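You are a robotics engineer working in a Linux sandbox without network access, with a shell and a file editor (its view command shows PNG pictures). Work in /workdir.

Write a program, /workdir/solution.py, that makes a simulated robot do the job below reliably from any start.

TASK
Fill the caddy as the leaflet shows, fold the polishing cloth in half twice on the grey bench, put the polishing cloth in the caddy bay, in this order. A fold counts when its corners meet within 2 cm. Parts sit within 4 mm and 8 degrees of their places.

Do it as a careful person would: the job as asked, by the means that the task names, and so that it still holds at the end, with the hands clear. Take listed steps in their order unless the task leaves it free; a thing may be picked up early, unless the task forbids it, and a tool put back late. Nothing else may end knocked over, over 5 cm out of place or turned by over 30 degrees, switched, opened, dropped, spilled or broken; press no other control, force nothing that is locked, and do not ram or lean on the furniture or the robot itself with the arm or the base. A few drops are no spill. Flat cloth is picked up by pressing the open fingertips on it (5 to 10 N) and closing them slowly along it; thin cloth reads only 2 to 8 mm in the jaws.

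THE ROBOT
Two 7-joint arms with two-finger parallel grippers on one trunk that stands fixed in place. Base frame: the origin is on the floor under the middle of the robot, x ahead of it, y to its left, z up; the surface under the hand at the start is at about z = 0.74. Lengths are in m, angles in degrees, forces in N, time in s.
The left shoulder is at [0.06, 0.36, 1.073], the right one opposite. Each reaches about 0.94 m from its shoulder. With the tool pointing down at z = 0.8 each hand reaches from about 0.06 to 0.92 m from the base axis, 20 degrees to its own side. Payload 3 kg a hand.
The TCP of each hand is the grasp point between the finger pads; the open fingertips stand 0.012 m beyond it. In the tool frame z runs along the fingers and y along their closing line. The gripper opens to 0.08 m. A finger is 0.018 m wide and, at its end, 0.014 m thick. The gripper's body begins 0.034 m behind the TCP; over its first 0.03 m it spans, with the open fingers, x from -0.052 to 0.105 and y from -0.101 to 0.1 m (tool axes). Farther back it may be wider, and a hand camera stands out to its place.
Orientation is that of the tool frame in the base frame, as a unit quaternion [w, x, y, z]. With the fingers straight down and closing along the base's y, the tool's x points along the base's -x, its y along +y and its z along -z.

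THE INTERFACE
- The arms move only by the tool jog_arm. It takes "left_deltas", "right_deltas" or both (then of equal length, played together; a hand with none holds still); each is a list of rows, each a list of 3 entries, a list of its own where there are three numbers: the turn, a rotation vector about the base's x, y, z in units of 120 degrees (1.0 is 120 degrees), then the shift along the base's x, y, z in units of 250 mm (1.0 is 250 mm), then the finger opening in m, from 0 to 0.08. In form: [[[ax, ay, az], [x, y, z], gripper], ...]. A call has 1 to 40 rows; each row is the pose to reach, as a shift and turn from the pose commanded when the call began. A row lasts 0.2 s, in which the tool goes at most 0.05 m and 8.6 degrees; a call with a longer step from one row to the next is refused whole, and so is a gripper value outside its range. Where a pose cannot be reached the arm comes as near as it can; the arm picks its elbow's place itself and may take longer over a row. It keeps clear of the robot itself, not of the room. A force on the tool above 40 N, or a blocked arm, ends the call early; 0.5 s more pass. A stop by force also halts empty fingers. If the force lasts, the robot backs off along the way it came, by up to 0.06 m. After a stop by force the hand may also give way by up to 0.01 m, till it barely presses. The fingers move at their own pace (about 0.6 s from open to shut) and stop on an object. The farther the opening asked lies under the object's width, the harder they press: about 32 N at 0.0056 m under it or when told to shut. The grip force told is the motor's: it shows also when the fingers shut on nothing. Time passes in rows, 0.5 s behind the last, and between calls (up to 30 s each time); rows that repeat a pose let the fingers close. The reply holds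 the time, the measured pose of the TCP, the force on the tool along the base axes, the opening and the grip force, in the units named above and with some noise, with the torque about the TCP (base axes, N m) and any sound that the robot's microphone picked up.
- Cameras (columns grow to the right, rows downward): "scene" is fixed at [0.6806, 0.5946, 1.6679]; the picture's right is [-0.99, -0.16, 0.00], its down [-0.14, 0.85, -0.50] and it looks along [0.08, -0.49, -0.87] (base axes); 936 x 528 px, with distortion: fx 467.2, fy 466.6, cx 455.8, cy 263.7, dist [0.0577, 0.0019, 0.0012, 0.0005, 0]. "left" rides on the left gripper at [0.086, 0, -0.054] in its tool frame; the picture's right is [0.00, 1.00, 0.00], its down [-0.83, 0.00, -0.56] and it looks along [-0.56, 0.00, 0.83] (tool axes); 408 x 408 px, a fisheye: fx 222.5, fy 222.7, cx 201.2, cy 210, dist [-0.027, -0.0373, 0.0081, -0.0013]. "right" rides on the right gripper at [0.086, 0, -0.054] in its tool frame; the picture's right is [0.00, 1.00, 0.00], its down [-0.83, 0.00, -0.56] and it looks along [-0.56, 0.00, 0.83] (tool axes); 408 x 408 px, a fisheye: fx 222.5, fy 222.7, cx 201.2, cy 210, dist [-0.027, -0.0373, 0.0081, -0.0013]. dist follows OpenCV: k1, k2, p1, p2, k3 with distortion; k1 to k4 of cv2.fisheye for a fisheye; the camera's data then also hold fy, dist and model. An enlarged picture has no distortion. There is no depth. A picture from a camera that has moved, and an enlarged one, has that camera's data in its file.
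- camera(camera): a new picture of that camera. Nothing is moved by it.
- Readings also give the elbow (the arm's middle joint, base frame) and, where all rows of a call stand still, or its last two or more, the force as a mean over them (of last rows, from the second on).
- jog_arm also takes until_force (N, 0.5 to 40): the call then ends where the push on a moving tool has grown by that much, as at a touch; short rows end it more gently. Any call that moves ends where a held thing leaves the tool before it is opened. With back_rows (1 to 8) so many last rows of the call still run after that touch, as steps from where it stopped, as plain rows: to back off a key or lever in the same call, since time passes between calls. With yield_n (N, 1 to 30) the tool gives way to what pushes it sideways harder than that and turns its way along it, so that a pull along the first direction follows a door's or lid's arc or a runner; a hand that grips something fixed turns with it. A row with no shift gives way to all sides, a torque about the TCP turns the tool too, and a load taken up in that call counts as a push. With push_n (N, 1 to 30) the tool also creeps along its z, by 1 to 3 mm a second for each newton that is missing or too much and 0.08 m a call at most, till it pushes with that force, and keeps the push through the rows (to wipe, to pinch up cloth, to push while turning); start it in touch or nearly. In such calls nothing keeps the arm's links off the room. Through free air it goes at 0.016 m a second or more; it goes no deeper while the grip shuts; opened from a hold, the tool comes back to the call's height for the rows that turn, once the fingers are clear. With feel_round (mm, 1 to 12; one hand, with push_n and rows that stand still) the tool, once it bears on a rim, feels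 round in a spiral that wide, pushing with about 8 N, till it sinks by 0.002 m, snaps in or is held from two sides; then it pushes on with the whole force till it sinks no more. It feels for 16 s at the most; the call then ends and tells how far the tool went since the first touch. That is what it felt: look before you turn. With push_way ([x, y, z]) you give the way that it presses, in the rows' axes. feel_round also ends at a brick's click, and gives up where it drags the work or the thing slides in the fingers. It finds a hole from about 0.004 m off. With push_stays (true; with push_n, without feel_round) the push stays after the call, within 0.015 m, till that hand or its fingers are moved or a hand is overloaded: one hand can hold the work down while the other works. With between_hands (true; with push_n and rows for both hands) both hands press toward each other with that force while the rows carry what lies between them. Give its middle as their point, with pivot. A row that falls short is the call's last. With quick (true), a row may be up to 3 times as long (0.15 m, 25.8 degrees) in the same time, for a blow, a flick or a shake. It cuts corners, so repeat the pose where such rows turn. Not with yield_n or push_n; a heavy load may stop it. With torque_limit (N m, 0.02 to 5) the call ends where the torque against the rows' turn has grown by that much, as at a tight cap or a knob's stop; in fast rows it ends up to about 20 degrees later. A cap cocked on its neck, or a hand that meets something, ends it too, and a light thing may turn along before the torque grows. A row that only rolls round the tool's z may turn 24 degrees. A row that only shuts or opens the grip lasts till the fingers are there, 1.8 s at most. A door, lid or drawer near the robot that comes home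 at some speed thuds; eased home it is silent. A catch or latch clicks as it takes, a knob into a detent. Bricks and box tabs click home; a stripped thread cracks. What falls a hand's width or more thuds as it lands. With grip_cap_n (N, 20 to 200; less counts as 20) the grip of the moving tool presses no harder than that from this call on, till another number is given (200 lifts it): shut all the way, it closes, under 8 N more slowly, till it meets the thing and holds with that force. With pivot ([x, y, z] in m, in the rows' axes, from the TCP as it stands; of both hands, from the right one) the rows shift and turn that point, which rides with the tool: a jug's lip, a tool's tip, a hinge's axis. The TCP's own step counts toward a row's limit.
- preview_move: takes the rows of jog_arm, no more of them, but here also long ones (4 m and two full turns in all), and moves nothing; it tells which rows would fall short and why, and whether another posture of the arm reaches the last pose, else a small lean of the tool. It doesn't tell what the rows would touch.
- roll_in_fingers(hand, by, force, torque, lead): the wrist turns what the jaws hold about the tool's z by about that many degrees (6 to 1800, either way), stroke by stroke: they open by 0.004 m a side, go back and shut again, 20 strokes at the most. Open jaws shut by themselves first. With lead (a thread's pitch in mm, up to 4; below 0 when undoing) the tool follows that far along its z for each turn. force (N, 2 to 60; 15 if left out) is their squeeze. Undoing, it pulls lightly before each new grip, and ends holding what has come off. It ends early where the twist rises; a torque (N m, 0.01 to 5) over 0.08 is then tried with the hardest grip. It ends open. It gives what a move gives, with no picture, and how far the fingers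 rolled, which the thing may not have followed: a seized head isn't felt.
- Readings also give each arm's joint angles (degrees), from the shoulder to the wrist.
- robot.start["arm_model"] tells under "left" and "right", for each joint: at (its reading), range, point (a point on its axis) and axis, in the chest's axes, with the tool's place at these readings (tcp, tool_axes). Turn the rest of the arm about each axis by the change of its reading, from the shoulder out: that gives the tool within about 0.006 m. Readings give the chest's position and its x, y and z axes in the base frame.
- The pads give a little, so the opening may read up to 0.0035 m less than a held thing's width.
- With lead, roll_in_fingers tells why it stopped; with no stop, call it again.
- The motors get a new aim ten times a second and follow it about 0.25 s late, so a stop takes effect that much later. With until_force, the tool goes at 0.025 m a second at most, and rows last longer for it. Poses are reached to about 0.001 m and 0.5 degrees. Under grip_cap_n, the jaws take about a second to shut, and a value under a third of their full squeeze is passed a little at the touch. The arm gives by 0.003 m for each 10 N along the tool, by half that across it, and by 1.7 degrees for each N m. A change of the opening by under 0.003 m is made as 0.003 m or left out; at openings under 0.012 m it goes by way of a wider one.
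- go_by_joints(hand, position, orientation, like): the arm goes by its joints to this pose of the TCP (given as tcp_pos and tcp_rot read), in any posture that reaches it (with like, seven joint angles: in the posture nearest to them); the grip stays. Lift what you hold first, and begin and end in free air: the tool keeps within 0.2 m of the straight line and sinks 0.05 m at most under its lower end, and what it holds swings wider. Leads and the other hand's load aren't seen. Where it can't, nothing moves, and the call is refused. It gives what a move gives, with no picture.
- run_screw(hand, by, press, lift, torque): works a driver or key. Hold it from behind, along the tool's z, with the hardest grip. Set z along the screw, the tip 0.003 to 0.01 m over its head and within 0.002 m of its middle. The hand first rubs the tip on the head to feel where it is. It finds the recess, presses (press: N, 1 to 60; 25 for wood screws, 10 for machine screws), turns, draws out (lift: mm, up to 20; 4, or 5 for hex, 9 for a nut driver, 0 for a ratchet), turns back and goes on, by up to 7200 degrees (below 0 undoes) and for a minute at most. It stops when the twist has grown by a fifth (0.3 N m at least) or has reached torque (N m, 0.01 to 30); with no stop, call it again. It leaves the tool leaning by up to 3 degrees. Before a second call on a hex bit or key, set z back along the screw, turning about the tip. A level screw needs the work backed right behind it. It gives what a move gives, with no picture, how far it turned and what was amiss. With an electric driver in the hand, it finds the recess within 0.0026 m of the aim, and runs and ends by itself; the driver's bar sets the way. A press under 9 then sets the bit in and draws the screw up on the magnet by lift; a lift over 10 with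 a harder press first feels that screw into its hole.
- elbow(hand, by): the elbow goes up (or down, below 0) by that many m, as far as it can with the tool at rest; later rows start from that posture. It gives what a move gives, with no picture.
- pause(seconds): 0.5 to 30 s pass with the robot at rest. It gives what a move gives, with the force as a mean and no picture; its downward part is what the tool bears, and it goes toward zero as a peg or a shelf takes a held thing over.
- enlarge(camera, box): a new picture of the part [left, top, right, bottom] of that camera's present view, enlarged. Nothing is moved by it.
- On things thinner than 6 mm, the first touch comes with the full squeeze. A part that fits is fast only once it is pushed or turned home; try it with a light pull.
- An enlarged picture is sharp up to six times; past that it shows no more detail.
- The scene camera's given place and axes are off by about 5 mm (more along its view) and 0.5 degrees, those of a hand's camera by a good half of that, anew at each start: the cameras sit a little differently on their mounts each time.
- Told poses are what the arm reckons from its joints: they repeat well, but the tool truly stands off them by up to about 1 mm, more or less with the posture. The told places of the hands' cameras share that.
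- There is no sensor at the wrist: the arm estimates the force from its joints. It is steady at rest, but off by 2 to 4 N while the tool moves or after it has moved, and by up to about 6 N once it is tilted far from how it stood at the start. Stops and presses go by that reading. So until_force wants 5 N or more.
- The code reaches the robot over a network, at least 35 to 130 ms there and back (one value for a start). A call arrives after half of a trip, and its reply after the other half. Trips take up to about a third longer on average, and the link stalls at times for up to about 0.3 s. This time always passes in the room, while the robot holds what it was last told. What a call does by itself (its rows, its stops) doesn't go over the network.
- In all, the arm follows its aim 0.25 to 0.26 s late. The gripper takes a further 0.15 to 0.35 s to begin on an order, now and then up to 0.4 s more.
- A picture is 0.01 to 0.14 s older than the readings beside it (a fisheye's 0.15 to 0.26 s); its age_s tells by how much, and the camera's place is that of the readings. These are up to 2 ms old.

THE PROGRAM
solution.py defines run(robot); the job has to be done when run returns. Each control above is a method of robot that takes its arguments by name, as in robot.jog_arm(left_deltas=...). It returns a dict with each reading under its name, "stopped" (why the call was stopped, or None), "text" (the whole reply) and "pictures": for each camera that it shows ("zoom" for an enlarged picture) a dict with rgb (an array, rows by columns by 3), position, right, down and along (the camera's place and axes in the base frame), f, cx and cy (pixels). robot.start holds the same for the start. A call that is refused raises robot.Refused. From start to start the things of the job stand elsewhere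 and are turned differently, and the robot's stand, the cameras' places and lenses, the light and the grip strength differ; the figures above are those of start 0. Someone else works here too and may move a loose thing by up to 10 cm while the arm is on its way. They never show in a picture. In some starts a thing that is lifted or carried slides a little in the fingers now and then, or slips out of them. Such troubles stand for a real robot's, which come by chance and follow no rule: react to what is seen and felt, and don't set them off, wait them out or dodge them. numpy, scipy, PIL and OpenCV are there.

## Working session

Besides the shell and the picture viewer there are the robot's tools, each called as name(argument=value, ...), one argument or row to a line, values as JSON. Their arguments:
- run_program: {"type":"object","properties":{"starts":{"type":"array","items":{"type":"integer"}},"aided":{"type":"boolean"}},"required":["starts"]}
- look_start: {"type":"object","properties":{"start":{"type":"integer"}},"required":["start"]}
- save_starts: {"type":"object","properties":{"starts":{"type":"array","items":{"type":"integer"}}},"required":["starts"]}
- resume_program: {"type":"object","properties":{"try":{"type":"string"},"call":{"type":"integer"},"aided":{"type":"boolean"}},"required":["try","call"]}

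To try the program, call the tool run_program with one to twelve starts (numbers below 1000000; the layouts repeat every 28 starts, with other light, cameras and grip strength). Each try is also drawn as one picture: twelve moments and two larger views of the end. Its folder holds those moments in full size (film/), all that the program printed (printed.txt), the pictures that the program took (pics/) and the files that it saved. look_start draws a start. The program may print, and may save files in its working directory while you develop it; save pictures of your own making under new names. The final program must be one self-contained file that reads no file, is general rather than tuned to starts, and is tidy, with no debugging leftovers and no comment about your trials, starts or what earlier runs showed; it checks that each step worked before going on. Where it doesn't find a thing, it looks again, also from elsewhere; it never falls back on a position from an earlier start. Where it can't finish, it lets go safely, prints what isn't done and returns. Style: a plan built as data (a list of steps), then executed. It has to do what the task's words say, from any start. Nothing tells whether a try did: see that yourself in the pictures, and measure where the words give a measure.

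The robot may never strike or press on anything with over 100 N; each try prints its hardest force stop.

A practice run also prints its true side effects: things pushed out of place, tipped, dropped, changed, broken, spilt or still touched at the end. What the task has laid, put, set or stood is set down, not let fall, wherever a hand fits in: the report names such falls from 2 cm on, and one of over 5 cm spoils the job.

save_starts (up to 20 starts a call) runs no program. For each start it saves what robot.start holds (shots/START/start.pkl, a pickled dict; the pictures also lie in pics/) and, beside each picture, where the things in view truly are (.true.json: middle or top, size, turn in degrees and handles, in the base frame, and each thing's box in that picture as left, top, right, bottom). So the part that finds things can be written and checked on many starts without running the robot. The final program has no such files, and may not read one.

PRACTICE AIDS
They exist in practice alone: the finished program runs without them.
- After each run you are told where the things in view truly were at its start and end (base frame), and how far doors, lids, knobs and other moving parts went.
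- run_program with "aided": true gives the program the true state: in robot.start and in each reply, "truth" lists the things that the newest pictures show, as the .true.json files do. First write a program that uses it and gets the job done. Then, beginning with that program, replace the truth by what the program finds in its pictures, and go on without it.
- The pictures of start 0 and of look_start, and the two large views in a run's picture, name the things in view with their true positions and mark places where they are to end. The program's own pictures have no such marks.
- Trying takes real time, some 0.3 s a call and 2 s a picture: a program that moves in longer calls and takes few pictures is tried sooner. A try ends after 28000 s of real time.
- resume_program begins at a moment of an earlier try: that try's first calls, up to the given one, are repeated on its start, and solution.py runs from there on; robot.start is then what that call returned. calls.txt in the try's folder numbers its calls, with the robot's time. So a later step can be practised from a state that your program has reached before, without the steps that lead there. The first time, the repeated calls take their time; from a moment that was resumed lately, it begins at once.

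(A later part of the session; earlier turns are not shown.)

```bash
cd /workdir; cat src/e_parts.py
```

```text
# ---------------------------------------------------------------- the bench

class Bench:
    """What is known of the work place, and the looks that find it out."""

    def __init__(self, rig):
        self.rig = rig
        self.front = None
        self.caddy = None
        self.heap = np.empty((0, 2))
        self.standing = {}

    def point(self, depth, y, height=0.0):
        return np.array([self.front + depth, y, BENCH + height])

    def park(self, *hands):
        self.rig.go({hand: Pose([0.52, 0.31 * SIDE[hand], 1.0]) for hand in hands}, rest=0)

    def make_room(self, hand, pose):
        """Parks the other hand if it is empty and in the way."""
        other = other_hand(hand)
        if self.rig.aim[other].grip > 0 and length(self.rig.aim[other].p[:2] - pose.p[:2]) < 0.3:
            self.park(other)

    def look_at(self, hand, target, distance, yaw=0.0, pitch=0.0, zoom=None):
        """A picture of the target, enlarged to the given radius around it, if any."""
        pose = viewpoint(hand, target, distance, yaw, pitch, self.rig.aim[hand].grip)
        self.make_room(hand, pose)
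        self.rig.go({hand: pose.level(max(pose.p[2], CLEAR_HEIGHT))})
        return self.rig.look(hand, None if zoom is None else ring(target, zoom))

    def measure(self):
        """Finds the front edge, and from views of it how each hand camera sits on its mount."""
        self.park("left")
        for x, y in ((0.45, -0.05), (0.38, -0.1), (0.55, -0.1), (0.62, -0.2)):
            self.rig.go({"right": Pose.pitched([x, y, 1.02], 0, -15)})
            self.front = find_front(self.rig.look("right"))
            if self.front:
                break
        else:
            raise Setback("the bench's front edge is not in sight")
        for hand in HANDS[::-1]:
            self.rig.mount[hand], pictures = np.zeros(6), []
            for depth, height, yaw, pitch in ((0.1, 0.3, 0, -15), (0.11, 0.135, 0, -20), (0.14, 0.135, 90, -10),
                                              (0.02, 0.135, 90, -10), (0.03, 0.135, 175, 0)):
                self.rig.go({hand: Pose.pitched(self.point(depth, 0.03 * SIDE[hand], height), -SIDE[hand] * yaw, pitch)})
                pictures.append(self.rig.look(hand))
            self.rig.mount[hand], self.front = fit_mount(pictures, self.front)
            self.park(hand)

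    def find_caddy(self):
        views = [(self.point(0.27, 0.33), 0.42, 0), (self.point(0.35, 0.33), 0.45, -30), (self.point(0.2, 0.45), 0.42, 20),
                 (self.point(0.25, 0.18), 0.42, -20)]
        if self.caddy:
            views.insert(0, (at(self.caddy.centre, BENCH), 0.4, 0))
        for target, distance, yaw in views:
            picture = self.look_at("left", target, distance, yaw)
            self.note_heap(picture)
            caddy = find_caddy(picture, self.front)
            if caddy:
                self.caddy = caddy
                return caddy
        raise Setback("the caddy is not in sight")

    def note_heap(self, picture):
        view = Map(picture, self.point(0.22, 0), (0.25, 0.4), BENCH + 0.01, 0.005)
        mask = ndimage.binary_opening(view.cloth)
        if mask.sum() > 200 and view.seen[ndimage.binary_dilation(mask, iterations=2)].all():
            self.heap = view.xy[mask]

    def find_part(self, part):
        """Looks where the part was last seen, then all over the bench."""
        views = [("right", self.point(0.2, -0.25), 0.34, -45), ("right", self.point(0.15, -0.05), 0.34, 20),
                 ("right", self.point(0.3, -0.28), 0.36, 30), ("left", self.point(0.15, 0.1), 0.34, -20),
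                 ("left", self.point(0.2, 0.38), 0.36, 30), ("left", self.point(0.35, 0.2), 0.38, -30)]
        if part in self.standing:
            xy = self.standing.pop(part)
            hand = "left" if xy[1] > -0.12 else "right"
            views.insert(0, (hand, at(xy, BENCH + 0.04), 0.24, azimuth(hand, xy) - 30))
        for hand, target, distance, yaw in views:
            picture = self.look_at(hand, target, distance, yaw, 14)
            self.note_heap(picture)
            sightings = {other: find_part(picture, other, self.front) for other in PARTS}
            self.standing.update({other: seen.foot[:2] for other, seen in sightings.items() if seen})
            if sightings[part]:
                return sightings[part]
        raise Setback(f"the {part.name} is not in sight")

    def room_at(self, xy, part):
        """The distance from xy to the nearest known thing other than the part."""
        others = [place for other, place in self.standing.items() if other != part]
        things = np.vstack([self.heap, self.caddy.border(), *others])
        return length(things - xy).min()


# ---------------------------------------------------------------- filling the caddy

class Filler:
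    """Brings the parts to their sockets; the right hand passes on what the left one cannot reach."""

    def __init__(self, rig, bench):
        self.rig, self.bench = rig, bench
        self.foot = np.zeros(3)

    def seat(self, part):
        for _ in range(8):
            sighting = self.bench.find_part(part)
            socket = self.bench.find_caddy().socket(part) if self.bench.caddy is None else self.bench.caddy.socket(part)
            if not sighting.upright:
                raise Unfinished(f"the {part.name} lies on its side")
            xy = sighting.foot[:2]
            if xy[1] < -0.12 or least_pitch("left", [at(xy, BENCH + 0.06)], azimuth("left", xy), 0) is None:
                self.pass_over(part, xy)
            else:
                return self.insert(part, xy, socket)

    def pick(self, hand, part, xy, pitch):
        """Takes the standing part from above, looking again on the way; notes where its foot is in the tool."""
        bench, rig = self.bench, self.rig
        yaw = azimuth(hand, xy)
        pose = Pose.pitched(at(xy, BENCH + part.grip_height), yaw, pitch, 2 * part.radius + 0.036)
        rig.go({hand: pose.up(0.075)})
        sighting = find_part(rig.look(hand), part, bench.front)
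        if not sighting or not sighting.upright or length(sighting.foot[:2] - xy) > 0.02:
            raise Setback(f"the {part.name} is no longer where it was")
        pose = pose.but(p=at(sighting.foot, pose.p[2]))
        rig.move({hand: pose.up(part.height - part.grip_height + 0.02)})
        if rig.feel(hand, pose, 8):
            raise Setback(f"the fingers met something above the {part.name}")
        rig.grip(hand, 0, grip_cap_n=40)
        if abs(rig.width(hand) - 2 * part.radius) > 0.005:
            raise Setback(f"the fingers missed the {part.name}")
        held = rig.measured(hand)
        self.foot = (sighting.foot - held.p) @ held.axes * [1, 0, 1]

    def foot_at(self, pose, place):
        """The pose moved so that the held part's foot comes to the place."""
        return pose.but(p=place - pose.axes @ self.foot)

    def foot_now(self, hand):
        held = self.rig.measured(hand)
        return held.p + held.axes @ self.foot

    def carry(self, hand, pose):
        self.rig.go({hand: pose}, clear=pose.p[2] - (pose.p + pose.axes @ self.foot)[2] + BENCH + 0.115)

    def let_go(self, hand, part):
        self.rig.grip(hand, 2 * part.radius + 0.022)
        self.rig.move({hand: self.rig.aim[hand].level(CLEAR_HEIGHT)})

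    def pass_over(self, part, xy):
        """The right hand stands the part on a free spot that both hands reach."""
        bench, rig = self.bench, self.rig
        pitch = least_pitch("right", [at(xy, BENCH + part.grip_height + rise) for rise in (0, 0.115)], azimuth("right", xy))
        if pitch is None:
            raise Unfinished(f"the {part.name} is out of reach")
        if rig.aim["left"].p[1] < 0.28:
            bench.park("left")
        self.pick("right", part, xy, pitch)
        spots = [bench.point(depth, y) for depth in np.arange(0.08, 0.2, 0.03) for y in np.arange(-0.09, 0.1, 0.03)]
        spot = max(spots, key=lambda p: min(bench.room_at(p[:2], part), 0.085) - 0.1 * length(p - bench.point(0.08, 0)))
        pose = self.foot_at(Pose.pitched(spot, azimuth("right", spot), pitch, 0), spot)
        self.carry("right", pose.up(0.025))
        if not rig.feel("right", pose.up(-0.012)):
            raise Setback(f"the {part.name} did not come down on the bench")
        self.let_go("right", part)
        bench.standing[part] = spot[:2]
        bench.park("right")

    def insert(self, part, xy, socket):
        """The left hand lines the part's foot up with the socket by sight and lowers it in."""
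        bench, rig = self.bench, self.rig
        yaw = azimuth("left", socket)
        pitch = least_pitch("left", [at(socket, CADDY_TOP + part.grip_height + rise) for rise in (-0.02, 0.09)], yaw)
        if pitch is None:
            raise Unfinished(f"the socket of the {part.name} is out of reach")
        self.pick("left", part, xy, pitch)
        upright = Pose.pitched(at(socket, 0), yaw, pitch, 0)
        self.carry("left", self.foot_at(upright, at(socket, CADDY_TOP + 0.04)))
        for nudge in [np.zeros(2)] * 2 + list(0.0015 * heading(np.arange(0, 360, 60))):
            foot = self.foot_now("left")
            picture = rig.look("left", [foot + [0.03, 0.03, 0], foot - [0.03, 0.03, 0], at(socket + 0.03, CADDY_TOP),
                                        at(socket - 0.03, CADDY_TOP)])
            seen = find_socket(picture, part, socket)
            if seen is None:
                socket = bench.find_caddy().socket(part)
                self.carry("left", self.foot_at(upright, at(socket, CADDY_TOP + 0.04)))
                continue
            socket, foot, held = seen, find_foot(picture, part, foot), rig.measured("left")
            if foot is not None:
                self.foot = (foot - held.p) @ held.axes
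            mouth = at(socket + nudge, CADDY_TOP + 0.005)
            for _ in range(3):
                miss = mouth - self.foot_now("left")
                if length(miss[:2]) > 0.0003 or abs(miss[2]) > 0.002:
                    rig.move({"left": rig.aim["left"].shifted(miss)}, step=0.015, rest=2)
            rig.feel("left", rig.aim["left"].up(-0.022))
            height = self.foot_now("left")[2]
            if height < CADDY_TOP - 0.011:
                self.let_go("left", part)
                bench.standing[part] = socket
                return
            rig.move({"left": rig.aim["left"].up(0.04)}, rest=2)
        raise Setback(f"the {part.name} does not go into its socket")
```

```bash
cd /workdir; cat src/f_fold.py
```

```text
# ---------------------------------------------------------------- handling the cloth

OVERHANG = 0.021
OFF_MIDDLE = 0.018
# The stations of the hand: place along its way, height and lean.
FOLD_ARC = ((-0.238, 0.06, 35), (-0.178, 0.115, 15), (-0.128, 0.135, -5), (-0.078, 0.11, -25), (-0.028, 0.06, -35),
            (-0.001, 0.028, -25))
BAY_ARC = ((-0.06, 0.185, 0), (-0.065, 0.155, 0), (-0.04, 0.115, 15), (0.02, 0.06, 20), (0.055, 0.03, 20))


class Handler:
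    """The single moves with the cloth: looking, pinching, shoving, scooping and putting down."""

    def __init__(self, rig, bench):
        self.rig, self.bench = rig, bench
        self.last_seen = None

    @property
    def lane(self):
        """The y at which the cloth is worked on, with room for the left hand beside the caddy."""
        caddy = self.bench.caddy
        return min(-0.04, caddy.border()[:, 1].min() - 0.18, min(caddy.socket(part)[1] for part in PARTS) - 0.29)

    def look(self, z=BENCH + 0.002):
        """The whole cloth from above: where it was last, or wherever else it turns up."""
        bench = self.bench
        spots = [bench.point(depth, y)[:2] for y in (0, -0.22, 0.25) for depth in (0.2, 0.03)]
        for spot in ([] if self.last_seen is None else [self.last_seen]) + spots:
            for distance in (0.38, 0.4, 0.44):
                picture = bench.look_at("left" if spot[1] > 0.1 else "right", at(spot, BENCH), distance, 0, -10, 0.22)
                cloth = find_cloth(picture, spot, bench.front, z)
                if cloth is None:
                    break
                spot = self.last_seen = cloth.centre
                if cloth.whole:
                    return cloth
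        raise Setback("the cloth is not in sight")

    def workable(self, hand, pose):
        """Whether the hand can work on the bench in this pose, clear of the caddy and its parts."""
        xy, caddy = pose.p[:2], self.bench.caddy
        return (reaches(hand, pose) and 0.02 < xy[0] - self.bench.front < 0.38 and xy[1] > -0.36
                and not caddy.covers(xy, 0.04) and min(length(caddy.socket(part) - xy) for part in PARTS) > 0.15)

    def hover(self, cloth, poses, span=0.09):
        """Brings the hands over their poses, and makes sure that the cloth is still there."""
        if len(poses) == 1:
            self.bench.make_room(*poses, *poses.values())
        self.rig.go({hand: pose.up(0.08) for hand, pose in poses.items()})
        hand, pose = next(iter(poses.items()))
        if not lies_as_before(self.rig.look(hand), cloth, pose.p, span, self.bench.front):
            raise Setback("the cloth is no longer where it was")

    def holds(self, hand):
        return self.rig.aim[hand].grip == 0 and self.rig.width(hand) > 0.0007

    def check_hold(self, *hands):
        if not all(map(self.holds, hands)):
            raise Undone("the cloth is not in the fingers")

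    def pinch(self, cloth, poses, span=0.09):
        """Presses the open fingertips on the cloth, closes them along it and lifts it a little."""
        rig = self.rig
        self.hover(cloth, poses, span)
        rig.move({hand: pose.up(0.006) for hand, pose in poses.items()}, step=0.03)
        rig.press(poses, 7, 5)
        for _ in range(3):
            if not rig.travel({hand: rig.aim[hand].but(grip=0) for hand in poses}, rest=1, push_n=7, grip_cap_n=60):
                break
        rig.travel({hand: pose.but(grip=0).up(0.025) for hand, pose in poses.items()}, step=0.01, rest=2)
        self.check_hold(*poses)

    def shove(self, hand, cloth, path):
        """Presses the open fingers on the cloth at the first pose, and slides it with them through the others."""
        rig = self.rig
        self.hover(cloth, {hand: path[0]}, 0.09 if cloth.area > 0.035 else 0.03)
        rig.move({hand: path[0].up(0.008)}, step=0.02)
        rig.press([hand], 5, 4)
        rig.move({hand: [pose.level(rig.aim[hand].p[2]) for pose in path[1:]]}, step=0.02, turn=7, push_n=5)
        rig.move({hand: rig.aim[hand].up(0.06)}, rest=2)
        self.last_seen = cloth.centre + path[-1].p[:2] - path[0].p[:2]

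    def scoop(self, hand, cloth, y):
        """Takes what hangs over the front edge by its two faces."""
        rig = self.rig
        lean = np.interp(self.bench.front, [0.28, 0.33], [29, 35])
        pose = Pose([0, 0, 0], -90 * SIDE[hand], (lean, 0), 0.056)
        along = pose.axes[:, 2]
        pose = pose.but(p=self.bench.point(-0.001, y, 0.007) - 0.012 * along)
        deep = pose.shifted(0.008 * along)
        self.hover(cloth, {hand: deep.shifted([-0.012, 0, 0])})
        rig.move({hand: [deep.shifted([-0.012, 0, 0]), deep]}, step=0.03)
        rig.move({hand: deep.but(grip=0.03)})
        rig.move({hand: pose.but(grip=0.024)})
        rig.move({hand: pose.but(grip=0)}, grip_cap_n=40)
        self.check_hold(hand)
        return pose.but(grip=0)

    def between(self, depth, height, span, lean=0.0):
        """The poses in which the two hands hold the cloth square across the lane."""
        return {hand: over_bench(hand, Pose(self.bench.point(depth, self.lane + SIDE[hand] * span / 2, height),
                                            -90 * SIDE[hand], (lean, 0), 0)) for hand in HANDS}

    def carry(self, span, stations, step):
        """Carries the cloth in both hands through the stations: depth, height and perhaps lean."""
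        poses = [self.between(depth, height, span, *lean) for depth, height, *lean in stations]
        self.rig.move({hand: [pair[hand] for pair in poses] for hand in HANDS}, step=step)
        self.check_hold(*HANDS)

    def release(self, hands, opening, away=(0, 0, 0.01)):
        rig = self.rig
        rig.travel({hand: rig.aim[hand].but(grip=opening) for hand in hands})
        rig.move({hand: [rig.aim[hand].shifted(away), rig.aim[hand].shifted(away).up(0.04)] for hand in hands}, step=0.01)

    def put_down(self):
        """Lays whatever the hands still hold on the bench, and takes them away."""
        rig, bench = self.rig, self.bench
        holding = [hand for hand in HANDS if self.holds(hand)]
        for hand in HANDS:
            if hand not in holding:
                rig.travel({hand: rig.aim[hand].but(grip=0.04)})
                if len(holding) == 1:
                    bench.park(hand)
        if len(holding) == 2:
            self.carry(length(rig.aim["left"].p - rig.aim["right"].p), [(0.08, 0.25), (0.25, 0.025)], 0.03)
        elif holding:
            hand = holding[0]
            path = [Pose(bench.point(0.17, self.lane - 0.03 + SIDE[hand] * y, height), -90 * SIDE[hand], grip=0)
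                    for y, height in ((-0.05, 0.3), (0.12, 0.03))]
            rig.move({hand: [rig.aim[hand].level(BENCH + 0.3)] + [over_bench(hand, pose) for pose in path]}, step=0.03)
        if holding:
            self.release(holding, 0.04)
            self.last_seen = bench.point(0.17, self.lane)[:2]


class Spreader:
    """Gets the cloth to lie flat and square in the lane, however it lies at first."""

    def __init__(self, handler):
        self.handler, self.rig, self.bench = handler, handler.rig, handler.bench
        self.tried = []

    def spread(self):
        relaid = 0
        for _ in range(14):
            cloth = self.handler.look()
            near_left, near_right = cloth.quad()[:2]
            if self.bench.caddy.covers(cloth.centre, 0.04):
                self.fetch(cloth)
            elif cloth.is_flat and abs(cloth.skew) < 0.012:
                return
            elif cloth.is_flat:
                self.square_up(cloth)
            elif relaid < 2 and max(near_left.flaw, near_right.flaw) < 2 and 0.25 < length(near_left.tip - near_right.tip) < 0.31:
                relaid += self.relay(cloth, near_left.tip, near_right.tip)
            else:
                relaid = 0
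                self.peel(cloth)
        raise Setback("the cloth does not come to lie flat")

    def fetch(self, cloth):
        """Lifts the cloth off the caddy and lays it in the lane."""
        spot = cloth.centre
        self.handler.pinch(cloth, {"left": within_reach("left", Pose(at(spot, CADDY_FLOOR + 0.02), self.bench.caddy.yaw, grip=0.05))}, 0.02)
        self.handler.put_down()

    def draw_in(self, cloth):
        """Slides the cloth to where both hands reach all of it."""
        handler = self.handler
        shift = np.array([min(self.bench.front + 0.19, 0.64), handler.lane + 0.04]) - cloth.centre
        shift[0] = max(shift[0], self.bench.front + 0.03 - cloth.outline[:, 0].min())
        spot = cloth.centre + unit(shift) * 0.35 * ((cloth.outline - cloth.centre) @ unit(shift)).max()
        hand = "left" if spot[1] > 0 else "right"
        yaw = azimuth(hand, spot) + (angle_of(shift) - azimuth(hand, spot) + 90) % 180 - 90
        pitch = least_pitch(hand, [at(spot, TOUCH), at(spot + shift, TOUCH)], yaw) or 0
        handler.shove(hand, cloth, [Pose.pitched(at(xy, TOUCH), yaw, pitch) for xy in (spot, spot + shift)])

    @staticmethod
    def edge_pinch(corner, index):
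        """The pose that pinches up one edge right by the corner, with the camera on the corner's side."""
        along, inward = corner.edges[index], corner.edges[1 - index]
        return Pose(at(corner.tip + 0.02 * along + 0.014 * inward, TOUCH), angle_of(along), grip=0.04)

    def peel(self, cloth):
        """Lifts one corner until the next one comes free, takes that too and lays the cloth out from the two."""
        handler, rig = self.handler, self.rig
        corner = min(cloth.corners(), key=lambda c: c.flaw + sum(length(c.tip - tip) < 0.02 for tip in self.tried))
        index = np.argmax(abs(corner.edges[:, 1]))
        first = "left" if corner.edges[index, 1] < 0 else "right"
        pose = self.edge_pinch(corner, index)
        if not handler.workable(first, pose.up(0.14)) or not handler.workable(first, pose):
            return self.draw_in(cloth)
        self.tried.append(corner.tip)
        handler.pinch(cloth, {first: pose}, 0.03)
        second = other_hand(first)
        for way, pull, height in ((0, 0.055, 0.14), (0, 0.085, 0.16), (50, 0.14, 0.14), (-50, 0.14, 0.14)):
            held = pose.but(p=at(pose.p[:2] + pull * heading(SIDE[first] * (90 + way)), BENCH + height), grip=0)
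            rig.move({first: within_reach(first, held)}, step=0.025)
            handler.check_hold(first)
            if self.take_next_corner(second, held.p):
                break
        else:
            return handler.put_down()
        span = self.stretch()
        if corner.edges[1 - index, 0] < 0:
            self.lay_away(span)
        else:
            self.lay_toward(span)

    def take_next_corner(self, hand, held):
        """Looks for a corner at the end of an edge that runs to the held one, and pinches it."""
        handler, bench = self.handler, self.bench
        target = at(held[:2] + [-0.02, 0.22 * SIDE[hand]], BENCH)
        self.rig.go({hand: viewpoint(hand, target + [0, 0.03 * SIDE[hand], 0], 0.28, 0, 0)})
        cloth = find_cloth(self.rig.look(hand, ring(target, 0.15)), target, bench.front)
        for corner in cloth.corners() if cloth else []:
            index = np.argmax(corner.edges @ (held[:2] - corner.tip))
            pose = self.edge_pinch(corner, index)
            if (corner.flaw < 2.2 and 0.21 < length(held - at(corner.tip, BENCH)) < 0.3
                    and corner.edges[index] @ unit(held[:2] - corner.tip) > 0.75
                    and SIDE[hand] * (pose.p - held)[1] > 0.15 and handler.workable(hand, pose)):
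                handler.pinch(cloth, {hand: pose}, 0.025)
                return True
        return False

    def stretch(self):
        """Lifts the cloth by its two corners and draws the edge between them straight."""
        handler, rig = self.handler, self.rig
        depth = np.mean([rig.aim[hand].p[0] for hand in HANDS]) - self.bench.front
        handler.carry(0.22, [(depth, 0.2), (0.1, 0.33)], 0.025)
        rig.travel(handler.between(0.1, 0.33, 0.256), step=0.003, until_force=5)
        return length(rig.aim["left"].p - rig.aim["right"].p) - 0.003

    def lay_away(self, span):
        self.handler.carry(span, [(0.02, 0.32), (0.17, 0.13), (0.285, 0.04), (0.32, 0.018)], 0.03)
        self.handler.release(HANDS, 0.036)
        self.handler.last_seen = self.bench.point(0.19, self.handler.lane)[:2]

    def lay_toward(self, span):
        """Lays the cloth down from its far edge on, and strokes the pinched corners smooth."""
        handler, rig = self.handler, self.rig
        near = np.clip(0.55 - self.bench.front, 0.065, 0.107)
        handler.carry(span, [(near + 0.1, 0.26), (near + 0.26, 0.31)], 0.03)
        handler.carry(span, [(near + 0.1, 0.12), (near - 0.01, 0.045), (near, 0.018)], 0.02)
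        rig.press(HANDS, 4, 3)
        rig.travel({hand: [rig.aim[hand].shifted([-0.005 * row, 0, 0]).but(grip=min(0.05, 0.01 * row))
                           for row in range(1, 9)] for hand in HANDS}, push_n=4)
        rig.move({hand: rig.aim[hand].but(grip=0.05).up(0.06) for hand in HANDS}, rest=2)
        handler.last_seen = self.bench.point(near + 0.08, handler.lane)[:2]

    def relay(self, cloth, left, right):
        """Takes the two near corners and lays the cloth out anew, which lets the far corners fall open."""
        across = unit(left - right)
        inward = np.array([across[1], -across[0]])
        poses = {hand: Pose(at(tip - SIDE[hand] * 0.018 * across + 0.033 * inward, TOUCH),
                            angle_of(inward) - 90 * SIDE[hand], grip=0.042) for hand, tip in zip(HANDS, (left, right))}
        if not all(self.handler.workable(hand, pose) for hand, pose in poses.items()):
            self.draw_in(cloth)
            return False
        self.handler.pinch(cloth, poses)
        self.lay_toward(max(length(left - right), 0.284) - 0.036)
        return True

    def square_up(self, cloth):
        """Strokes the two blunt corners of the skewed cloth apart."""
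        rig = self.rig
        tips = cloth.tips()[[3, 1] if cloth.skew > 0 else [0, 2]]
        ways = {hand: SIDE[hand] * unit(tips[0] - tips[1]) for hand in HANDS}
        poses = {hand: over_bench(hand, Pose(at(tip - 0.06 * ways[hand], TOUCH + 0.004), -45 * SIDE[hand], grip=0.002))
                 for hand, tip in zip(HANDS, tips)}
        self.handler.hover(cloth, poses)
        rig.move(poses, step=0.03)
        rig.press(HANDS, 5, 5)
        stroke = np.clip(0.008 + 0.6 * abs(cloth.skew), 0.015, 0.04)
        rig.move({hand: rig.aim[hand].shifted(at(stroke * ways[hand], 0)) for hand in HANDS}, step=0.005, push_n=5)
        rig.move({hand: rig.aim[hand].up(0.06) for hand in HANDS}, rest=2)


class Folder:
    """Folds the flat cloth in half twice and lays it in the bay."""

    def __init__(self, handler):
        self.handler, self.rig, self.bench = handler, handler.rig, handler.bench
        self.way = 0.0                        # the heading of the side that is to be taken next
        self.size = np.full(2, CLOTH_SIDE)    # along that heading and across it

    def look_at_fold(self):
        """The folded cloth, which must still have its size."""
        cloth = self.handler.look()
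        self.way = cloth.facing(self.way)
        hangs = cloth.outline[:, 0].min() < self.bench.front
        if abs(cloth.sides(self.way) - self.size[[1, 0, 1, 0]]).max() > (0.03 if hangs else 0.014):
            raise Undone("the folded cloth's corners do not meet")
        return cloth

    def note_fold(self, way, size):
        self.way, self.size = way, np.array(size)
        self.size = self.look_at_fold().sides(self.way).reshape(2, 2).mean(0)[::-1]

    def fold_once(self):
        """Lifts the cloth by its middle line and draws it back on to the bench over the front edge."""
        handler = self.handler
        cloth = handler.look()
        if not cloth.is_flat:
            raise Undone("the cloth does not lie flat")
        tips = cloth.tips()
        left, right = tips[[0, 3]].mean(0), tips[[1, 2]].mean(0)
        across = unit(left - right)
        poses = {hand: Pose(at(end - SIDE[hand] * 0.02 * across, TOUCH), angle_of(-SIDE[hand] * across), grip=0.044)
                 for hand, end in zip(HANDS, (left, right))}
        if not all(handler.workable(hand, pose) for hand, pose in poses.items()):
            raise Undone("the cloth lies out of reach")
        handler.pinch(cloth, poses)
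        span = length(left - right) - 0.04
        end = next((depth for depth in np.arange(0.197, 0.155, -0.01)
                    if all(pose.lean[0] < -20 for pose in handler.between(depth, 0.032, span, -25).values())), 0.157)
        handler.carry(span, [(cloth.centre[0] - self.bench.front, 0.16), (-0.023, 0.16), (-0.023, 0.045)], 0.03)
        handler.carry(span, [(0.007, 0.03), (0.077, 0.025), (end - 0.03, 0.025), (end, 0.032, -25)], 0.02)
        handler.release(HANDS, 0.012, (0.025, 0, 0.008))
        handler.last_seen = self.bench.point(end - 0.065, handler.lane)[:2]
        self.note_fold(270, (CLOTH_SIDE, CLOTH_SIDE / 2))

    def hang_over(self, lead, yaw, y):
        """Turns and slides the cloth, pressing that far behind the side to be taken, till this hangs over the edge."""
        for _ in range(4):
            cloth = self.look_at_fold()
            back = cloth.tips(self.way)[:2].mean(0)
            turn = 180 - self.way
            if abs(turn) < 3 and abs(back[0] - self.size[0] + OVERHANG - self.bench.front) < 0.005 and abs(back[1] - y) < 0.03:
                return cloth, back
            end = Pose(at(self.bench.point(lead - OVERHANG, y), TOUCH), yaw)
            start = Pose(at(back + heading(self.way) * (self.size[0] - lead), TOUCH), yaw - turn)
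            turned = [end.shifted([0.05, 0, 0])] if abs(turn) > 20 else []
            self.handler.shove("right", cloth, [start, *turned, end])
            self.way = 180.0
        raise Setback("the cloth does not come to hang over the edge")

    def fold_again(self):
        """Takes one end of the strip and lays it on the other."""
        handler, rig, bench = self.handler, self.rig, self.bench
        cloth, far = self.hang_over(0.145, 90, np.interp(bench.front, [0.33, 0.53], [-0.1, -0.2]))
        margin = self.size[0] - (far[0] - bench.front)
        y = far[1] + np.tan(np.radians(self.way)) * (bench.front - far[0])
        held = handler.scoop("right", cloth, y)

        def arc(end):
            return [held.but(p=at(end + [x, 0], BENCH + height), lean=(lean, 0)) for x, height, lean in FOLD_ARC]

        drag = next((shift for shift in np.arange(0, 0.1, 0.01)
                     if all(reaches("right", pose) for pose in arc(far - [shift + 0.015, 0]))), 0.1)
        far = far - [drag, 0]
        rig.move({"right": [held.shifted([-drag, 0, 0.005]), *arc(far - [0.02, 0])[:3]]}, step=0.02, rest=2)
        handler.check_hold("right")
        strip = find_cloth(rig.look("right"), far, bench.front)
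        if strip is None or length(strip.tips()[2:].mean(0) - far) > 0.03:
            raise Undone("the strip's far end is not where it should be")
        far = strip.tips()[2:].mean(0)
        rig.move({"right": [within_reach("right", pose) for pose in arc(far + [-margin, 0.005])[3:]]}, step=0.018)
        handler.check_hold("right")
        handler.release(["right"], 0.016, (0.015, 0, 0.02))
        handler.last_seen = far - [0.07, 0]
        self.note_fold(0, (CLOTH_SIDE / 2, CLOTH_SIDE / 2))

    def crease(self):
        """Presses the second fold flat, so that it does not spring open."""
        cloth = self.look_at_fold()
        spine = cloth.tips(self.way)[:2].mean(0) + 0.012 * heading(self.way)
        pose = Pose(at(spine, TOUCH + 0.006), self.way)
        self.handler.hover(cloth, {"right": pose})
        self.rig.move({"right": pose}, step=0.02)
        self.rig.press(["right"], 10, 6)
        self.rig.move({"right": self.rig.aim["right"].up(0.06)}, rest=2)

    def way_into(self, caddy):
        """The poses that trail the hanging packet into the bay, the same side up as it lay."""
        options = []
        for turn, aside in ((0, 0.0), (90, 0.0), (-90, 0.01)):
            yaw = wrap(caddy.yaw + turn + 45) - 45
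            trail = heading(yaw - 90)
            path = [Pose(at(caddy.bay + trail * along + heading(yaw) * (OFF_MIDDLE + aside), BENCH + height), yaw,
                         -trail * lean, 0) for along, height, lean in BAY_ARC]
            leaning = [within_reach("left", pose) for pose in path]
            if all(reaches("left", pose) for pose in leaning):
                options.append((leaning[-1].turn_to(path[-1]) + 600 * aside + abs(yaw + 90) / 100, leaning))
        if not options:
            raise Unfinished("the bay is out of reach")
        return min(options, key=lambda option: option[0])[1]

    def stow(self):
        """Takes the packet by its loose edges and lays it in the bay."""
        handler, rig, bench = self.handler, self.rig, self.bench
        path = self.way_into(bench.find_caddy())
        cloth, far = self.hang_over(0.059, 180, handler.lane + 0.01)
        held = handler.scoop("left", cloth, far[1] - OFF_MIDDLE)
        rig.move({"left": [held.but(p=bench.point(depth, held.p[1], height), lean=(lean, 0))
                           for depth, height, lean in ((0.007, 0.08, 25), (0.057, 0.185, 0))]}, step=0.025)
        rig.move({"left": [rig.aim["left"].level(BENCH + 0.26), within_reach("left", path[0].level(BENCH + 0.26))]},
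                 step=0.03, turn=6, rest=2)
        rig.move({"left": path}, step=0.018)
        handler.check_hold("left")
        handler.release(["left"], 0.02, at(0.012 * heading(path[-1].yaw - 90), 0.025))
        handler.last_seen = bench.caddy.bay
        packet = handler.look(CADDY_FLOOR + 0.004)
        print("   packet", packet.sides(bench.caddy.yaw).round(3), (packet.centre - bench.caddy.bay).round(3))
```

```bash
cd /workdir; cat dev/dbg.py dev/t4.py dev/mk.sh dev/cl.sh dev/cs.sh dev/L.sh
```

```text
# ======== debugging overlay
import time as _time, pickle as _pickle, traceback as _tb
_LOG=open("log.txt","w"); _print=print
def print(*a,**k):
    _print(*a,file=_LOG,flush=True)
    if not str(a[0] if a else "").startswith(" "): _print(*a)
class Spy:
    def __init__(s, robot): s._r=robot; s.start=robot.start; s.Refused=robot.Refused; s.truth={t["name"]:t for t in robot.start.get("truth") or []}; s.n=0; s.base=0; s.t0=_time.time(); s.quiet=False
    def __getattr__(s, name):
        f=getattr(s._r,name)
        def call(**k):
            r=f(**k); s.n+=1
            new={t["name"]:t for t in r.get("truth") or []}; s.fresh=new or getattr(s,"fresh",{}); s.truth.update(new)
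            if name=="jog_arm":
                hs=[h for h in HANDS if h+"_deltas" in k]; o={a:b for a,b in k.items() if "deltas" not in a}
                print(f"  #{s.n+s.base} t={r['t']} real={_time.time()-s.t0:.0f} n={len(k[hs[0]+'_deltas'])}",o or ""," | ".join(f"{h[0]} {r[h+'_tcp_pos']} F{r[h+'_force']} w{r[h+'_grip_width']} ey{r[h+'_elbow'][1]:.2f}" for h in hs),(r["stopped"] or "")[:110],*[l[:160] for l in r["text"].split("\n") if not l.startswith(("t:","left_","right_","chest","stopped","left joints","right joints"))])
            else: print(f"  #{s.n+s.base} {name}",k if name!="preview_move" else r["text"][:200])
            return r
        return call
def _show(x):
    if isinstance(x,np.ndarray): return str(x.round(4).tolist()) if x.size<20 else f"<{x.shape}>"
    if isinstance(x,(Sighting,Caddy)): return str({k:_show(v) for k,v in vars(x).items()})
    if isinstance(x,Part): return x.name
    if isinstance(x,(tuple,list)): return "("+", ".join(map(_show,x))+")"
    if isinstance(x,float): return f"{x:.4f}"
    return repr(x) if isinstance(x,(int,str,bool,type(None))) else type(x).__name__
def _log(name):
    f=globals()[name]
    def g(*a,**k):
        r=f(*a,**k); extra=""
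        part=next((x for x in a if isinstance(x,Part)),None); T=SPY.truth
        if name=="find_part" and r is None: return r
        if name in("find_part","find_foot") and part.name in T: t=T[part.name]; extra=f"TRUE {t['centre']} tilt {t['tilt']} z {t['foot_top_z']}"
        if name=="find_caddy" and "care caddy" in T: extra=f"TRUE {T['care caddy']['centre']} {T['care caddy']['yaw']}"
        print("   >",name,part.name if part else "",_show(a[2]) if name in("find_foot","find_socket") else "","->",_show(r),extra); return r
    globals()[name]=g
for _n in ("find_front","fit_mount","find_caddy","find_socket","find_part","find_foot"): _log(_n)
def spy(robot):
    global SPY
    SPY=Spy(robot); return SPY
import os as _os
_CL=[0]
def _truth():
    t=SPY.truth.get("polishing cloth")
    if not t: return None,""
    oc=np.array(t["own_corners"]); d=length(oc[:,None]-oc[None]); pair=lambda a,b,c,e: round(1000*max(d[a,b],d[c,e]))
    return oc,f"TRUE {(oc*1000).round().astype(int).tolist()} top {t['top_z']} sides {(1000*length(oc-np.roll(oc,-1,0))).round().astype(int).tolist()} diag {round(1000*d[0,2])},{round(1000*d[1,3])} fold1 {min(pair(0,1,2,3),pair(0,3,1,2))} worst {round(1000*d.max())}"
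def _draw(c,truth,half=0.22):
    v=c.view; im=np.ascontiguousarray(np.clip(v.rgb*1.2,0,255)[...,::-1].astype(np.uint8)); im[~v.seen]//=2
    P=lambda xy: tuple(int(round(a)) for a in v.index(np.asarray(xy)[:2])[::-1])
    for p in c.outline[::4]: im[P(p)[::-1]]=(0,255,0)
    for k in c.corners():
        for e in k.edges: cv2.line(im,P(k.tip),P(k.tip+e*0.02),(255,255,0),1)
        cv2.putText(im,f"{k.flaw:.1f}",P(k.tip-(k.edges.sum(0))*0.014),0,0.5,(0,255,255),1)
    for t in (truth if truth is not None else []): cv2.circle(im,P(t),4,(255,0,255),1)
    cx,cy=P(c.centre); n=int(half/v.cell)
    return np.pad(im,((n,n),(n,n),(0,0)))[cy:cy+2*n,cx:cx+2*n]
_fc=find_cloth
def find_cloth(picture,*a,**k):
    c=_fc(picture,*a,**k); oc,txt=_truth()
    if c is None: print("   > cloth None",txt); return c
    cv2.imwrite(f"c{SPY.n+SPY.base:03d}.png",_draw(c,oc))
    print(f"   > cloth c{SPY.n+SPY.base:03d} whole {c.whole} area {c.area:.4f} tips {(c.tips()*1000).round().astype(int).tolist()} sides {(c.sides()*1000).round().astype(int).tolist()} flaw {[round(float(k.flaw),1) for k in c.quad()]} skew {c.skew*1000:.0f}\n        ",txt)
    return c
def _trace(cls,*names):
    for name in names:
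        def wrapd(f,name=name):
            def g(*a,**k):
                print(f"== {name} at call {SPY.n+SPY.base} real {_time.time()-SPY.t0:.0f}",*[x.name for x in a if isinstance(x,Part)]); save_state()
                return f(*a,**k)
            return g
        setattr(cls,name,wrapd(getattr(cls,name)))
STATE={}
def save_state():
    if not STATE: return
    b,r=STATE["bench"],STATE["rig"]
    d=dict(front=b.front,mount=r.mount,caddy=b.caddy and (b.caddy.centre,b.caddy.yaw),aim={h:vars(p) for h,p in r.aim.items()},
           last_seen=STATE["handler"].last_seen,way=STATE["folder"].way,size=STATE["folder"].size,heap=b.heap,standing={p.name:v for p,v in b.standing.items()})
    STATE.setdefault("all",{})[SPY.n+SPY.base]=d; _pickle.dump(STATE["all"],open("state.pkl","wb"))
def make(robot):
    rig=Rig(spy(robot)); bench=Bench(rig); handler=Handler(rig,bench)
    STATE.update(rig=rig,bench=bench,handler=handler,spreader=Spreader(handler),folder=Folder(handler),filler=Filler(rig,bench))
    return [STATE[k] for k in ("rig","bench","filler","handler","spreader","folder")]
def restore(d,call):
    b,r=STATE["bench"],STATE["rig"]; SPY.base=call
    b.front=d["front"]; r.mount=d["mount"]; b.caddy=d["caddy"] and Caddy(*d["caddy"]); r.aim={h:Pose(**v) for h,v in d["aim"].items()}; b.heap=d["heap"]
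    b.standing={p:d["standing"][p.name] for p in PARTS if p.name in d["standing"]}
    STATE["handler"].last_seen=d["last_seen"]; STATE["folder"].way=d["way"]; STATE["folder"].size=d["size"]
_trace(Spreader,"spread","peel","draw_in","relay","square_up","fetch","take_next_corner","lay_away","lay_toward")
_trace(Folder,"fold_once","fold_again","crease","stow"); _trace(Handler,"scoop","put_down"); _trace(Filler,"seat")
def run(robot):
    rig,bench,filler,handler,spreader,folder=make(robot)
    bench.measure()
    steps=[partial(filler.seat,p) for p in PARTS]+[spreader.spread,folder.fold_once,folder.fold_again,folder.crease,folder.stow]
    for k,step in enumerate(steps):
        for attempt in range(3):
            try: step(); break
            except Undone as e: print("UNDONE",e); handler.put_down(); handler.look(); return
            except Setback as e:
                print("SETBACK",e)
                if k>2: handler.put_down()
                else:
                    for h in HANDS: rig.look(h); rig.grip(h,0.07); bench.park(h)
            except Unfinished as e: print("UNFINISHED",e); break
    bench.park(*HANDS); rig.robot.camera(camera="scene"); print(_truth()[1])
#!/bin/bash
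cd /workdir; cat src/[a-z]_*.py "$@" > solution.py; python3 -c "import ast;ast.parse(open('/workdir/solution.py').read())"
#!/bin/bash
# cl.sh run from to : cloth lines
awk -v a=${2:-0} -v b=${3:-9999} '/^  #/{n=substr($1,2)+0} (n>=a&&n<=b)&&(/> cloth/||/^ +TRUE/||/^ ?==/||/^[A-Z]/){print}' /workdir/runs/$1/log.txt | sed 's/whole True //; s/, /,/g; s/^ *//' | cut -c1-${4:-175}
#!/bin/bash
# cs.sh run cols width from to : sheet of cloth views
F=$(ls /workdir/runs/$1/c[0-9]*.png | awk -F/ -v a=${4:-0} -v b=${5:-9999} '{n=substr($NF,2)+0; if(n>=a&&n<=b)print}')
python3 /workdir/dev/tile.py /workdir/out/${6:-a}.png $2 $3 $F
L () 
{ 
    awk -v a=$2 -v b=$3 '/^  #/{n=substr($1,2)+0} (n>=a&&n<=b)&&/^  #/{print}' runs/$1/log.txt | sed 's/real=[0-9]* //; s/, /,/g; s/^ *//' | cut -c1-190
}
```

View /workdir/start0/pics/000_scene.png

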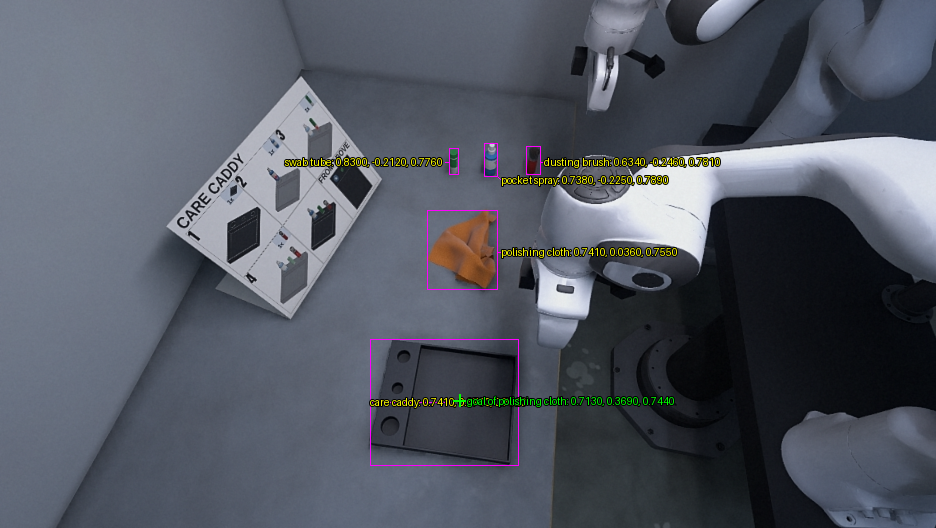

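```bash
cd /workdir; ls runs | tail -12; awk '/^  #/{n=substr($1,2)+0} (n>=92&&n<=132){print}' runs/046_start15/log.txt | sed 's/real=[0-9]* //; s/, /,/g; s/^ *//' | cut -c1-230
```

```text
043_start7
044_start0
044_start15
044_start22
044_start7
045_start5
046_start0
046_start13
046_start15
046_start17
046_start22
046_start4
#92 t=151.0 n=5 {'until_force': 6} l [0.873,0.3478,0.8138] F[-0.3,-0.1,-0.2] w0.0202 ey0.36 
#93 t=152.2 n=1  l [0.8729,0.3479,0.8138] F[-0.3,-0.1,-0.1] w0.0432 ey0.36 
#94 t=153.3 n=2  l [0.8726,0.3478,0.875] F[-0.9,0.1,-1.6] w0.0432 ey0.36 
== seat at call 94 real 208 dusting brush
#95 t=155.4 n=7  r [0.5883,-0.2081,0.9443] F[-0.4,0.8,0.8] w0.0799 ey-0.33 
#96 camera {'camera': 'right'}
> find_part dusting brush  -> {'foot': '[0.6271,-0.2166,0.74]','axis': '[0.0,0.0,1.0]'} TRUE [0.627,-0.216,0.781] tilt 0 z [0.74,0.823]
#97 t=158.7 n=9  r [0.627,-0.217,0.8689] F[-0.5,0.8,-0.6] w0.0599 ey-0.34 
#98 camera {'camera': 'right'}
> find_part dusting brush  -> {'foot': '[0.6283,-0.2158,0.74]','axis': '[0.0,0.0,1.0]'} TRUE [0.627,-0.216,0.781] tilt 0 z [0.74,0.823]
#99 t=159.8 n=1  r [0.6286,-0.2155,0.8435] F[0.0,-0.3,0.3] w0.0599 ey-0.34 
#100 t=162.5 n=10 {'until_force': 8} r [0.6283,-0.2159,0.7943] F[-0.7,0.0,-0.7] w0.0599 ey-0.34 
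#101 t=163.9 n=1 {'grip_cap_n': 40} r [0.6282,-0.2158,0.7942] F[-0.6,-0.1,-0.9] w0.0225 ey-0.34 
#102 t=165.2 n=3  r [0.6281,-0.2163,0.9088] F[-0.2,0.5,-1.3] w0.0225 ey-0.34 
#103 t=168.1 n=11  r [0.6121,0.0006,0.8189] F[1.3,0.8,0.7] w0.0225 ey-0.26 
#104 t=170.2 n=8 {'until_force': 6} r [0.612,-0.0,0.7943] F[-0.3,0.8,0.4] w0.0225 ey-0.26 stopped in row 7 (right hand): the force on the tool changed by as much as was asked; the commanded pose now l
#105 t=171.4 n=1  r [0.612,-0.0,0.7943] F[-0.2,0.7,0.2] w0.0455 ey-0.26 
#106 t=172.6 n=3  r [0.612,0.0003,0.8746] F[0.0,-1.5,-0.1] w0.0455 ey-0.27 
#107 t=175.3 n=10  r [0.5194,-0.3099,0.9999] F[0.8,0.2,-0.4] w0.0796 ey-0.34 
#108 t=177.3 n=6  l [0.7326,0.1926,0.9106] F[-0.7,-0.6,-0.1] w0.0432 ey0.34 
#109 t=179.7 n=9  l [0.5928,0.037,0.9446] F[0.2,0.4,0.1] w0.0432 ey0.32 
#110 camera {'camera': 'left'}
> find_part dusting brush  -> {'foot': '[0.6119,-0.0013,0.74]','axis': '[0.0,0.0,1.0]'} TRUE [0.611,-0.001,0.781] tilt 0 z [0.74,0.823]
#111 t=183.2 n=11  l [0.6116,-0.0014,0.8697] F[0.5,-0.6,-0.2] w0.0601 ey0.23 
#112 camera {'camera': 'left'}
> find_part dusting brush  -> {'foot': '[0.6126,-0.001,0.74]','axis': '[0.0,0.0,1.0]'} TRUE [0.611,-0.001,0.781] tilt 0 z [0.74,0.823]
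#113 t=184.4 n=1  l [0.6119,-0.0018,0.8433] F[0.4,-0.3,-0.6] w0.0601 ey0.22 
#114 t=187.0 n=10 {'until_force': 8} l [0.6122,-0.0017,0.7945] F[1.5,-0.9,0.6] w0.0601 ey0.20 
#115 t=188.7 n=1 {'grip_cap_n': 40} l [0.6122,-0.0011,0.7948] F[1.7,-1.3,0.5] w0.0229 ey0.20 
#116 t=189.9 n=3  l [0.6117,-0.0011,0.9097] F[0.5,-0.7,-0.2] w0.0229 ey0.24 
#117 t=193.8 n=16  l [0.9362,0.3347,0.8595] F[0.0,-0.3,0.2] w0.0229 ey0.35 
#118 enlarge {'camera': 'left','box': [120,87,250,217]}
> find_socket dusting brush [0.9363,0.3351] -> [0.9371,0.3369] 
> find_foot dusting brush [0.9361,0.3349,0.8047] -> [0.9405,0.3224,0.8047] TRUE [0.934,0.335,0.846] tilt 0 z [0.805,0.888]
#119 t=195.6 n=5  l [0.9338,0.3467,0.8368] F[5.7,-6.1,17.4] w0.0229 ey0.36 
#120 t=196.8 n=3  l [0.9341,0.3475,0.8334] F[5.3,-9.3,28.4] w0.0229 ey0.36 
#121 t=198.1 n=3  l [0.9388,0.3481,0.8338] F[3.3,-10.2,32.9] w0.0229 ey0.36 
#122 t=199.3 n=5 {'until_force': 6} l [0.9416,0.3493,0.8332] F[-0.4,-1.0,3.2] w0.0229 ey0.36 stopped in row 3 (left hand): the force on the tool passed its limit at 41 N (the readings are from after the  stops so far: 1,the hardes
SETBACK stopped in row 3 (left hand): the force on the tool passed its limit at 41 N (the readings are from after the stop); the commanded pose is now the measured one
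#123 camera {'camera': 'left'}
#124 t=200.8 n=1  l [0.9411,0.3489,0.8339] F[0.3,-2.1,0.6] w0.0698 ey0.35  stops so far: 1,the hardest at 41 N
#125 t=201.9 n=2  l [0.9412,0.3489,0.8742] F[-1.3,-0.6,0.9] w0.0698 ey0.35  stops so far: 1,the hardest at 41 N
#126 t=205.2 n=13  l [0.5196,0.3098,1.0003] F[0.3,-0.6,-1.5] w0.0797 ey0.36  stops so far: 1,the hardest at 41 N
#127 camera {'camera': 'right'}
#128 t=206.5 n=1  r [0.52,-0.3097,0.9998] F[0.0,-0.2,0.6] w0.0695 ey-0.34  stops so far: 1,the hardest at 41 N
#129 t=207.8 n=2  r [0.52,-0.3097,0.9998] F[0.1,-0.1,0.5] w0.0796 ey-0.34  stops so far: 1,the hardest at 41 N
== seat at call 129 real 286 dusting brush
#130 t=209.4 n=5  l [0.5562,0.1723,0.9726] F[-0.6,1.6,-1.6] w0.0797 ey0.33  stops so far: 1,the hardest at 41 N
#131 t=211.6 n=8  l [0.5931,0.0352,0.9443] F[-0.4,-1.1,-1.6] w0.0797 ey0.29  stops so far: 1,the hardest at 41 N
#132 camera {'camera': 'left'}
```

```bash
cd /workdir; grep -n -i "force\b.*above\|too high\|40 N\|overload\|blocked" runs/046_start*/log.txt | cut -c1-330 | head -20
```

```text
runs/046_start0/log.txt:23:  #21 t=31.7 real=40 n=8  l [0.641, 0.0299, 0.8748] F[-0.2, 1.5, -0.3] w0.0799 ey0.26 
runs/046_start0/log.txt:138:  #109 t=164.9 real=240 n=1  r [0.6351, -0.2473, 0.8429] F[1.3, 0.7, -1.3] w0.0599 ey-0.35 
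runs/046_start0/log.txt:191:  #150 t=232.5 real=340 n=3  l [0.7201, 0.034, 0.7607] F[-1.2, 0.2, 0.0] w0.04 ey0.21 
runs/046_start0/log.txt:256:  #202 t=320.9 real=540 n=4  l [0.8538, 0.0805, 0.8146] F[-0.1, -1.7, -1.3] w0.0011 ey0.24 | r [0.6178, -0.1458, 0.8098] F[-0.9, 1.5, -1.5] w0.0019 ey-0.33 
runs/046_start0/log.txt:290:  #229 t=368.8 real=640 n=8 {'push_n': 4} l [0.558, 0.0874, 0.7539] F[2.1, -0.6, 2.8] w0.0496 ey0.22 | r [0.5575, -0.1663, 0.7539] F[1.7, 2.2, 1.4] w0.0496 ey-0.34 
runs/046_start13/log.txt:114:  #91 t=143.1 real=201 n=12  l [0.5157, 0.0818, 0.9098] F[1.5, 1.6, 2.2] w0.0568 ey0.35 stopped in row 9 (right hand): the force on the tool passed its limit at 40 N (the readings are from after the left hand out of reach, approached as far as the arm can: row 9 (row 9: the arm would meet the other a
runs/046_start13/log.txt:115:SETBACK stopped in row 9 (right hand): the force on the tool passed its limit at 40 N (the readings are from after the stop); the commanded pose is now the measured one
runs/046_start13/log.txt:117:  #93 t=144.4 real=204 n=1  l [0.5152, 0.0816, 0.9088] F[2.0, 0.2, 1.9] w0.0696 ey0.35  stops so far: 1, the hardest at 40 N
runs/046_start13/log.txt:118:  #94 t=146.7 real=206 n=8  l [0.5197, 0.3106, 1.0001] F[2.2, 1.3, -0.6] w0.0796 ey0.31  stops so far: 1, the hardest at 40 N
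runs/046_start13/log.txt:120:  #96 t=147.9 real=210 n=1  r [0.4879, -0.0889, 0.9852] F[0.7, -0.6, 0.1] w0.0696 ey-0.32  stops so far: 1, the hardest at 40 N
runs/046_start13/log.txt:121:  #97 t=149.9 real=212 n=7  r [0.5198, -0.3103, 0.9999] F[0.5, 0.3, 0.3] w0.0796 ey-0.34  stops so far: 1, the hardest at 40 N
runs/046_start13/log.txt:124:  #99 t=153.8 real=216 n=6  l [0.5065, 0.1753, 0.9722] F[2.0, 1.9, -0.5] w0.0796 ey0.34  stops so far: 1, the hardest at 40 N
runs/046_start13/log.txt:125:  #100 t=156.2 real=219 n=9  l [0.4934, 0.0416, 0.944] F[0.7, 1.1, 0.7] w0.0796 ey0.30  stops so far: 1, the hardest at 40 N
runs/046_start13/log.txt:129:  #102 t=159.4 real=224 n=9  l [0.5109, 0.0032, 0.8807] F[0.5, -0.2, -0.3] w0.0568 ey0.25  stops so far: 1, the hardest at 40 N
runs/046_start13/log.txt:132:  #104 t=160.8 real=227 n=2  l [0.5118, 0.0037, 0.8317] F[1.7, 0.8, 2.2] w0.0568 ey0.24  stops so far: 1, the hardest at 40 N
runs/046_start13/log.txt:133:  #105 t=162.5 real=229 n=6 {'until_force': 8} l [0.5119, 0.0037, 0.8057] F[0.3, 1.8, 1.3] w0.0568 ey0.23  stops so far: 1, the hardest at 40 N
runs/046_start13/log.txt:134:  #106 t=164.1 real=232 n=1 {'grip_cap_n': 40} l [0.5119, 0.0037, 0.8058] F[0.3, 1.8, 1.3] w0.02 ey0.23  stops so far: 1, the hardest at 40 N
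runs/046_start13/log.txt:135:  #107 t=165.3 real=234 n=3  l [0.512, 0.0037, 0.9203] F[0.5, 0.5, -1.8] w0.02 ey0.26  stops so far: 1, the hardest at 40 N
runs/046_start13/log.txt:136:  #108 t=168.5 real=239 n=13  l [0.7685, 0.2169, 0.8694] F[1.5, 0.0, 2.8] w0.02 ey0.29  stops so far: 1, the hardest at 40 N
runs/046_start13/log.txt:140:  #110 t=170.3 real=242 n=5  l [0.7686, 0.2188, 0.8348] F[3.9, 2.8, 0.6] w0.02 ey0.29  stops so far: 1, the hardest at 40 N
```

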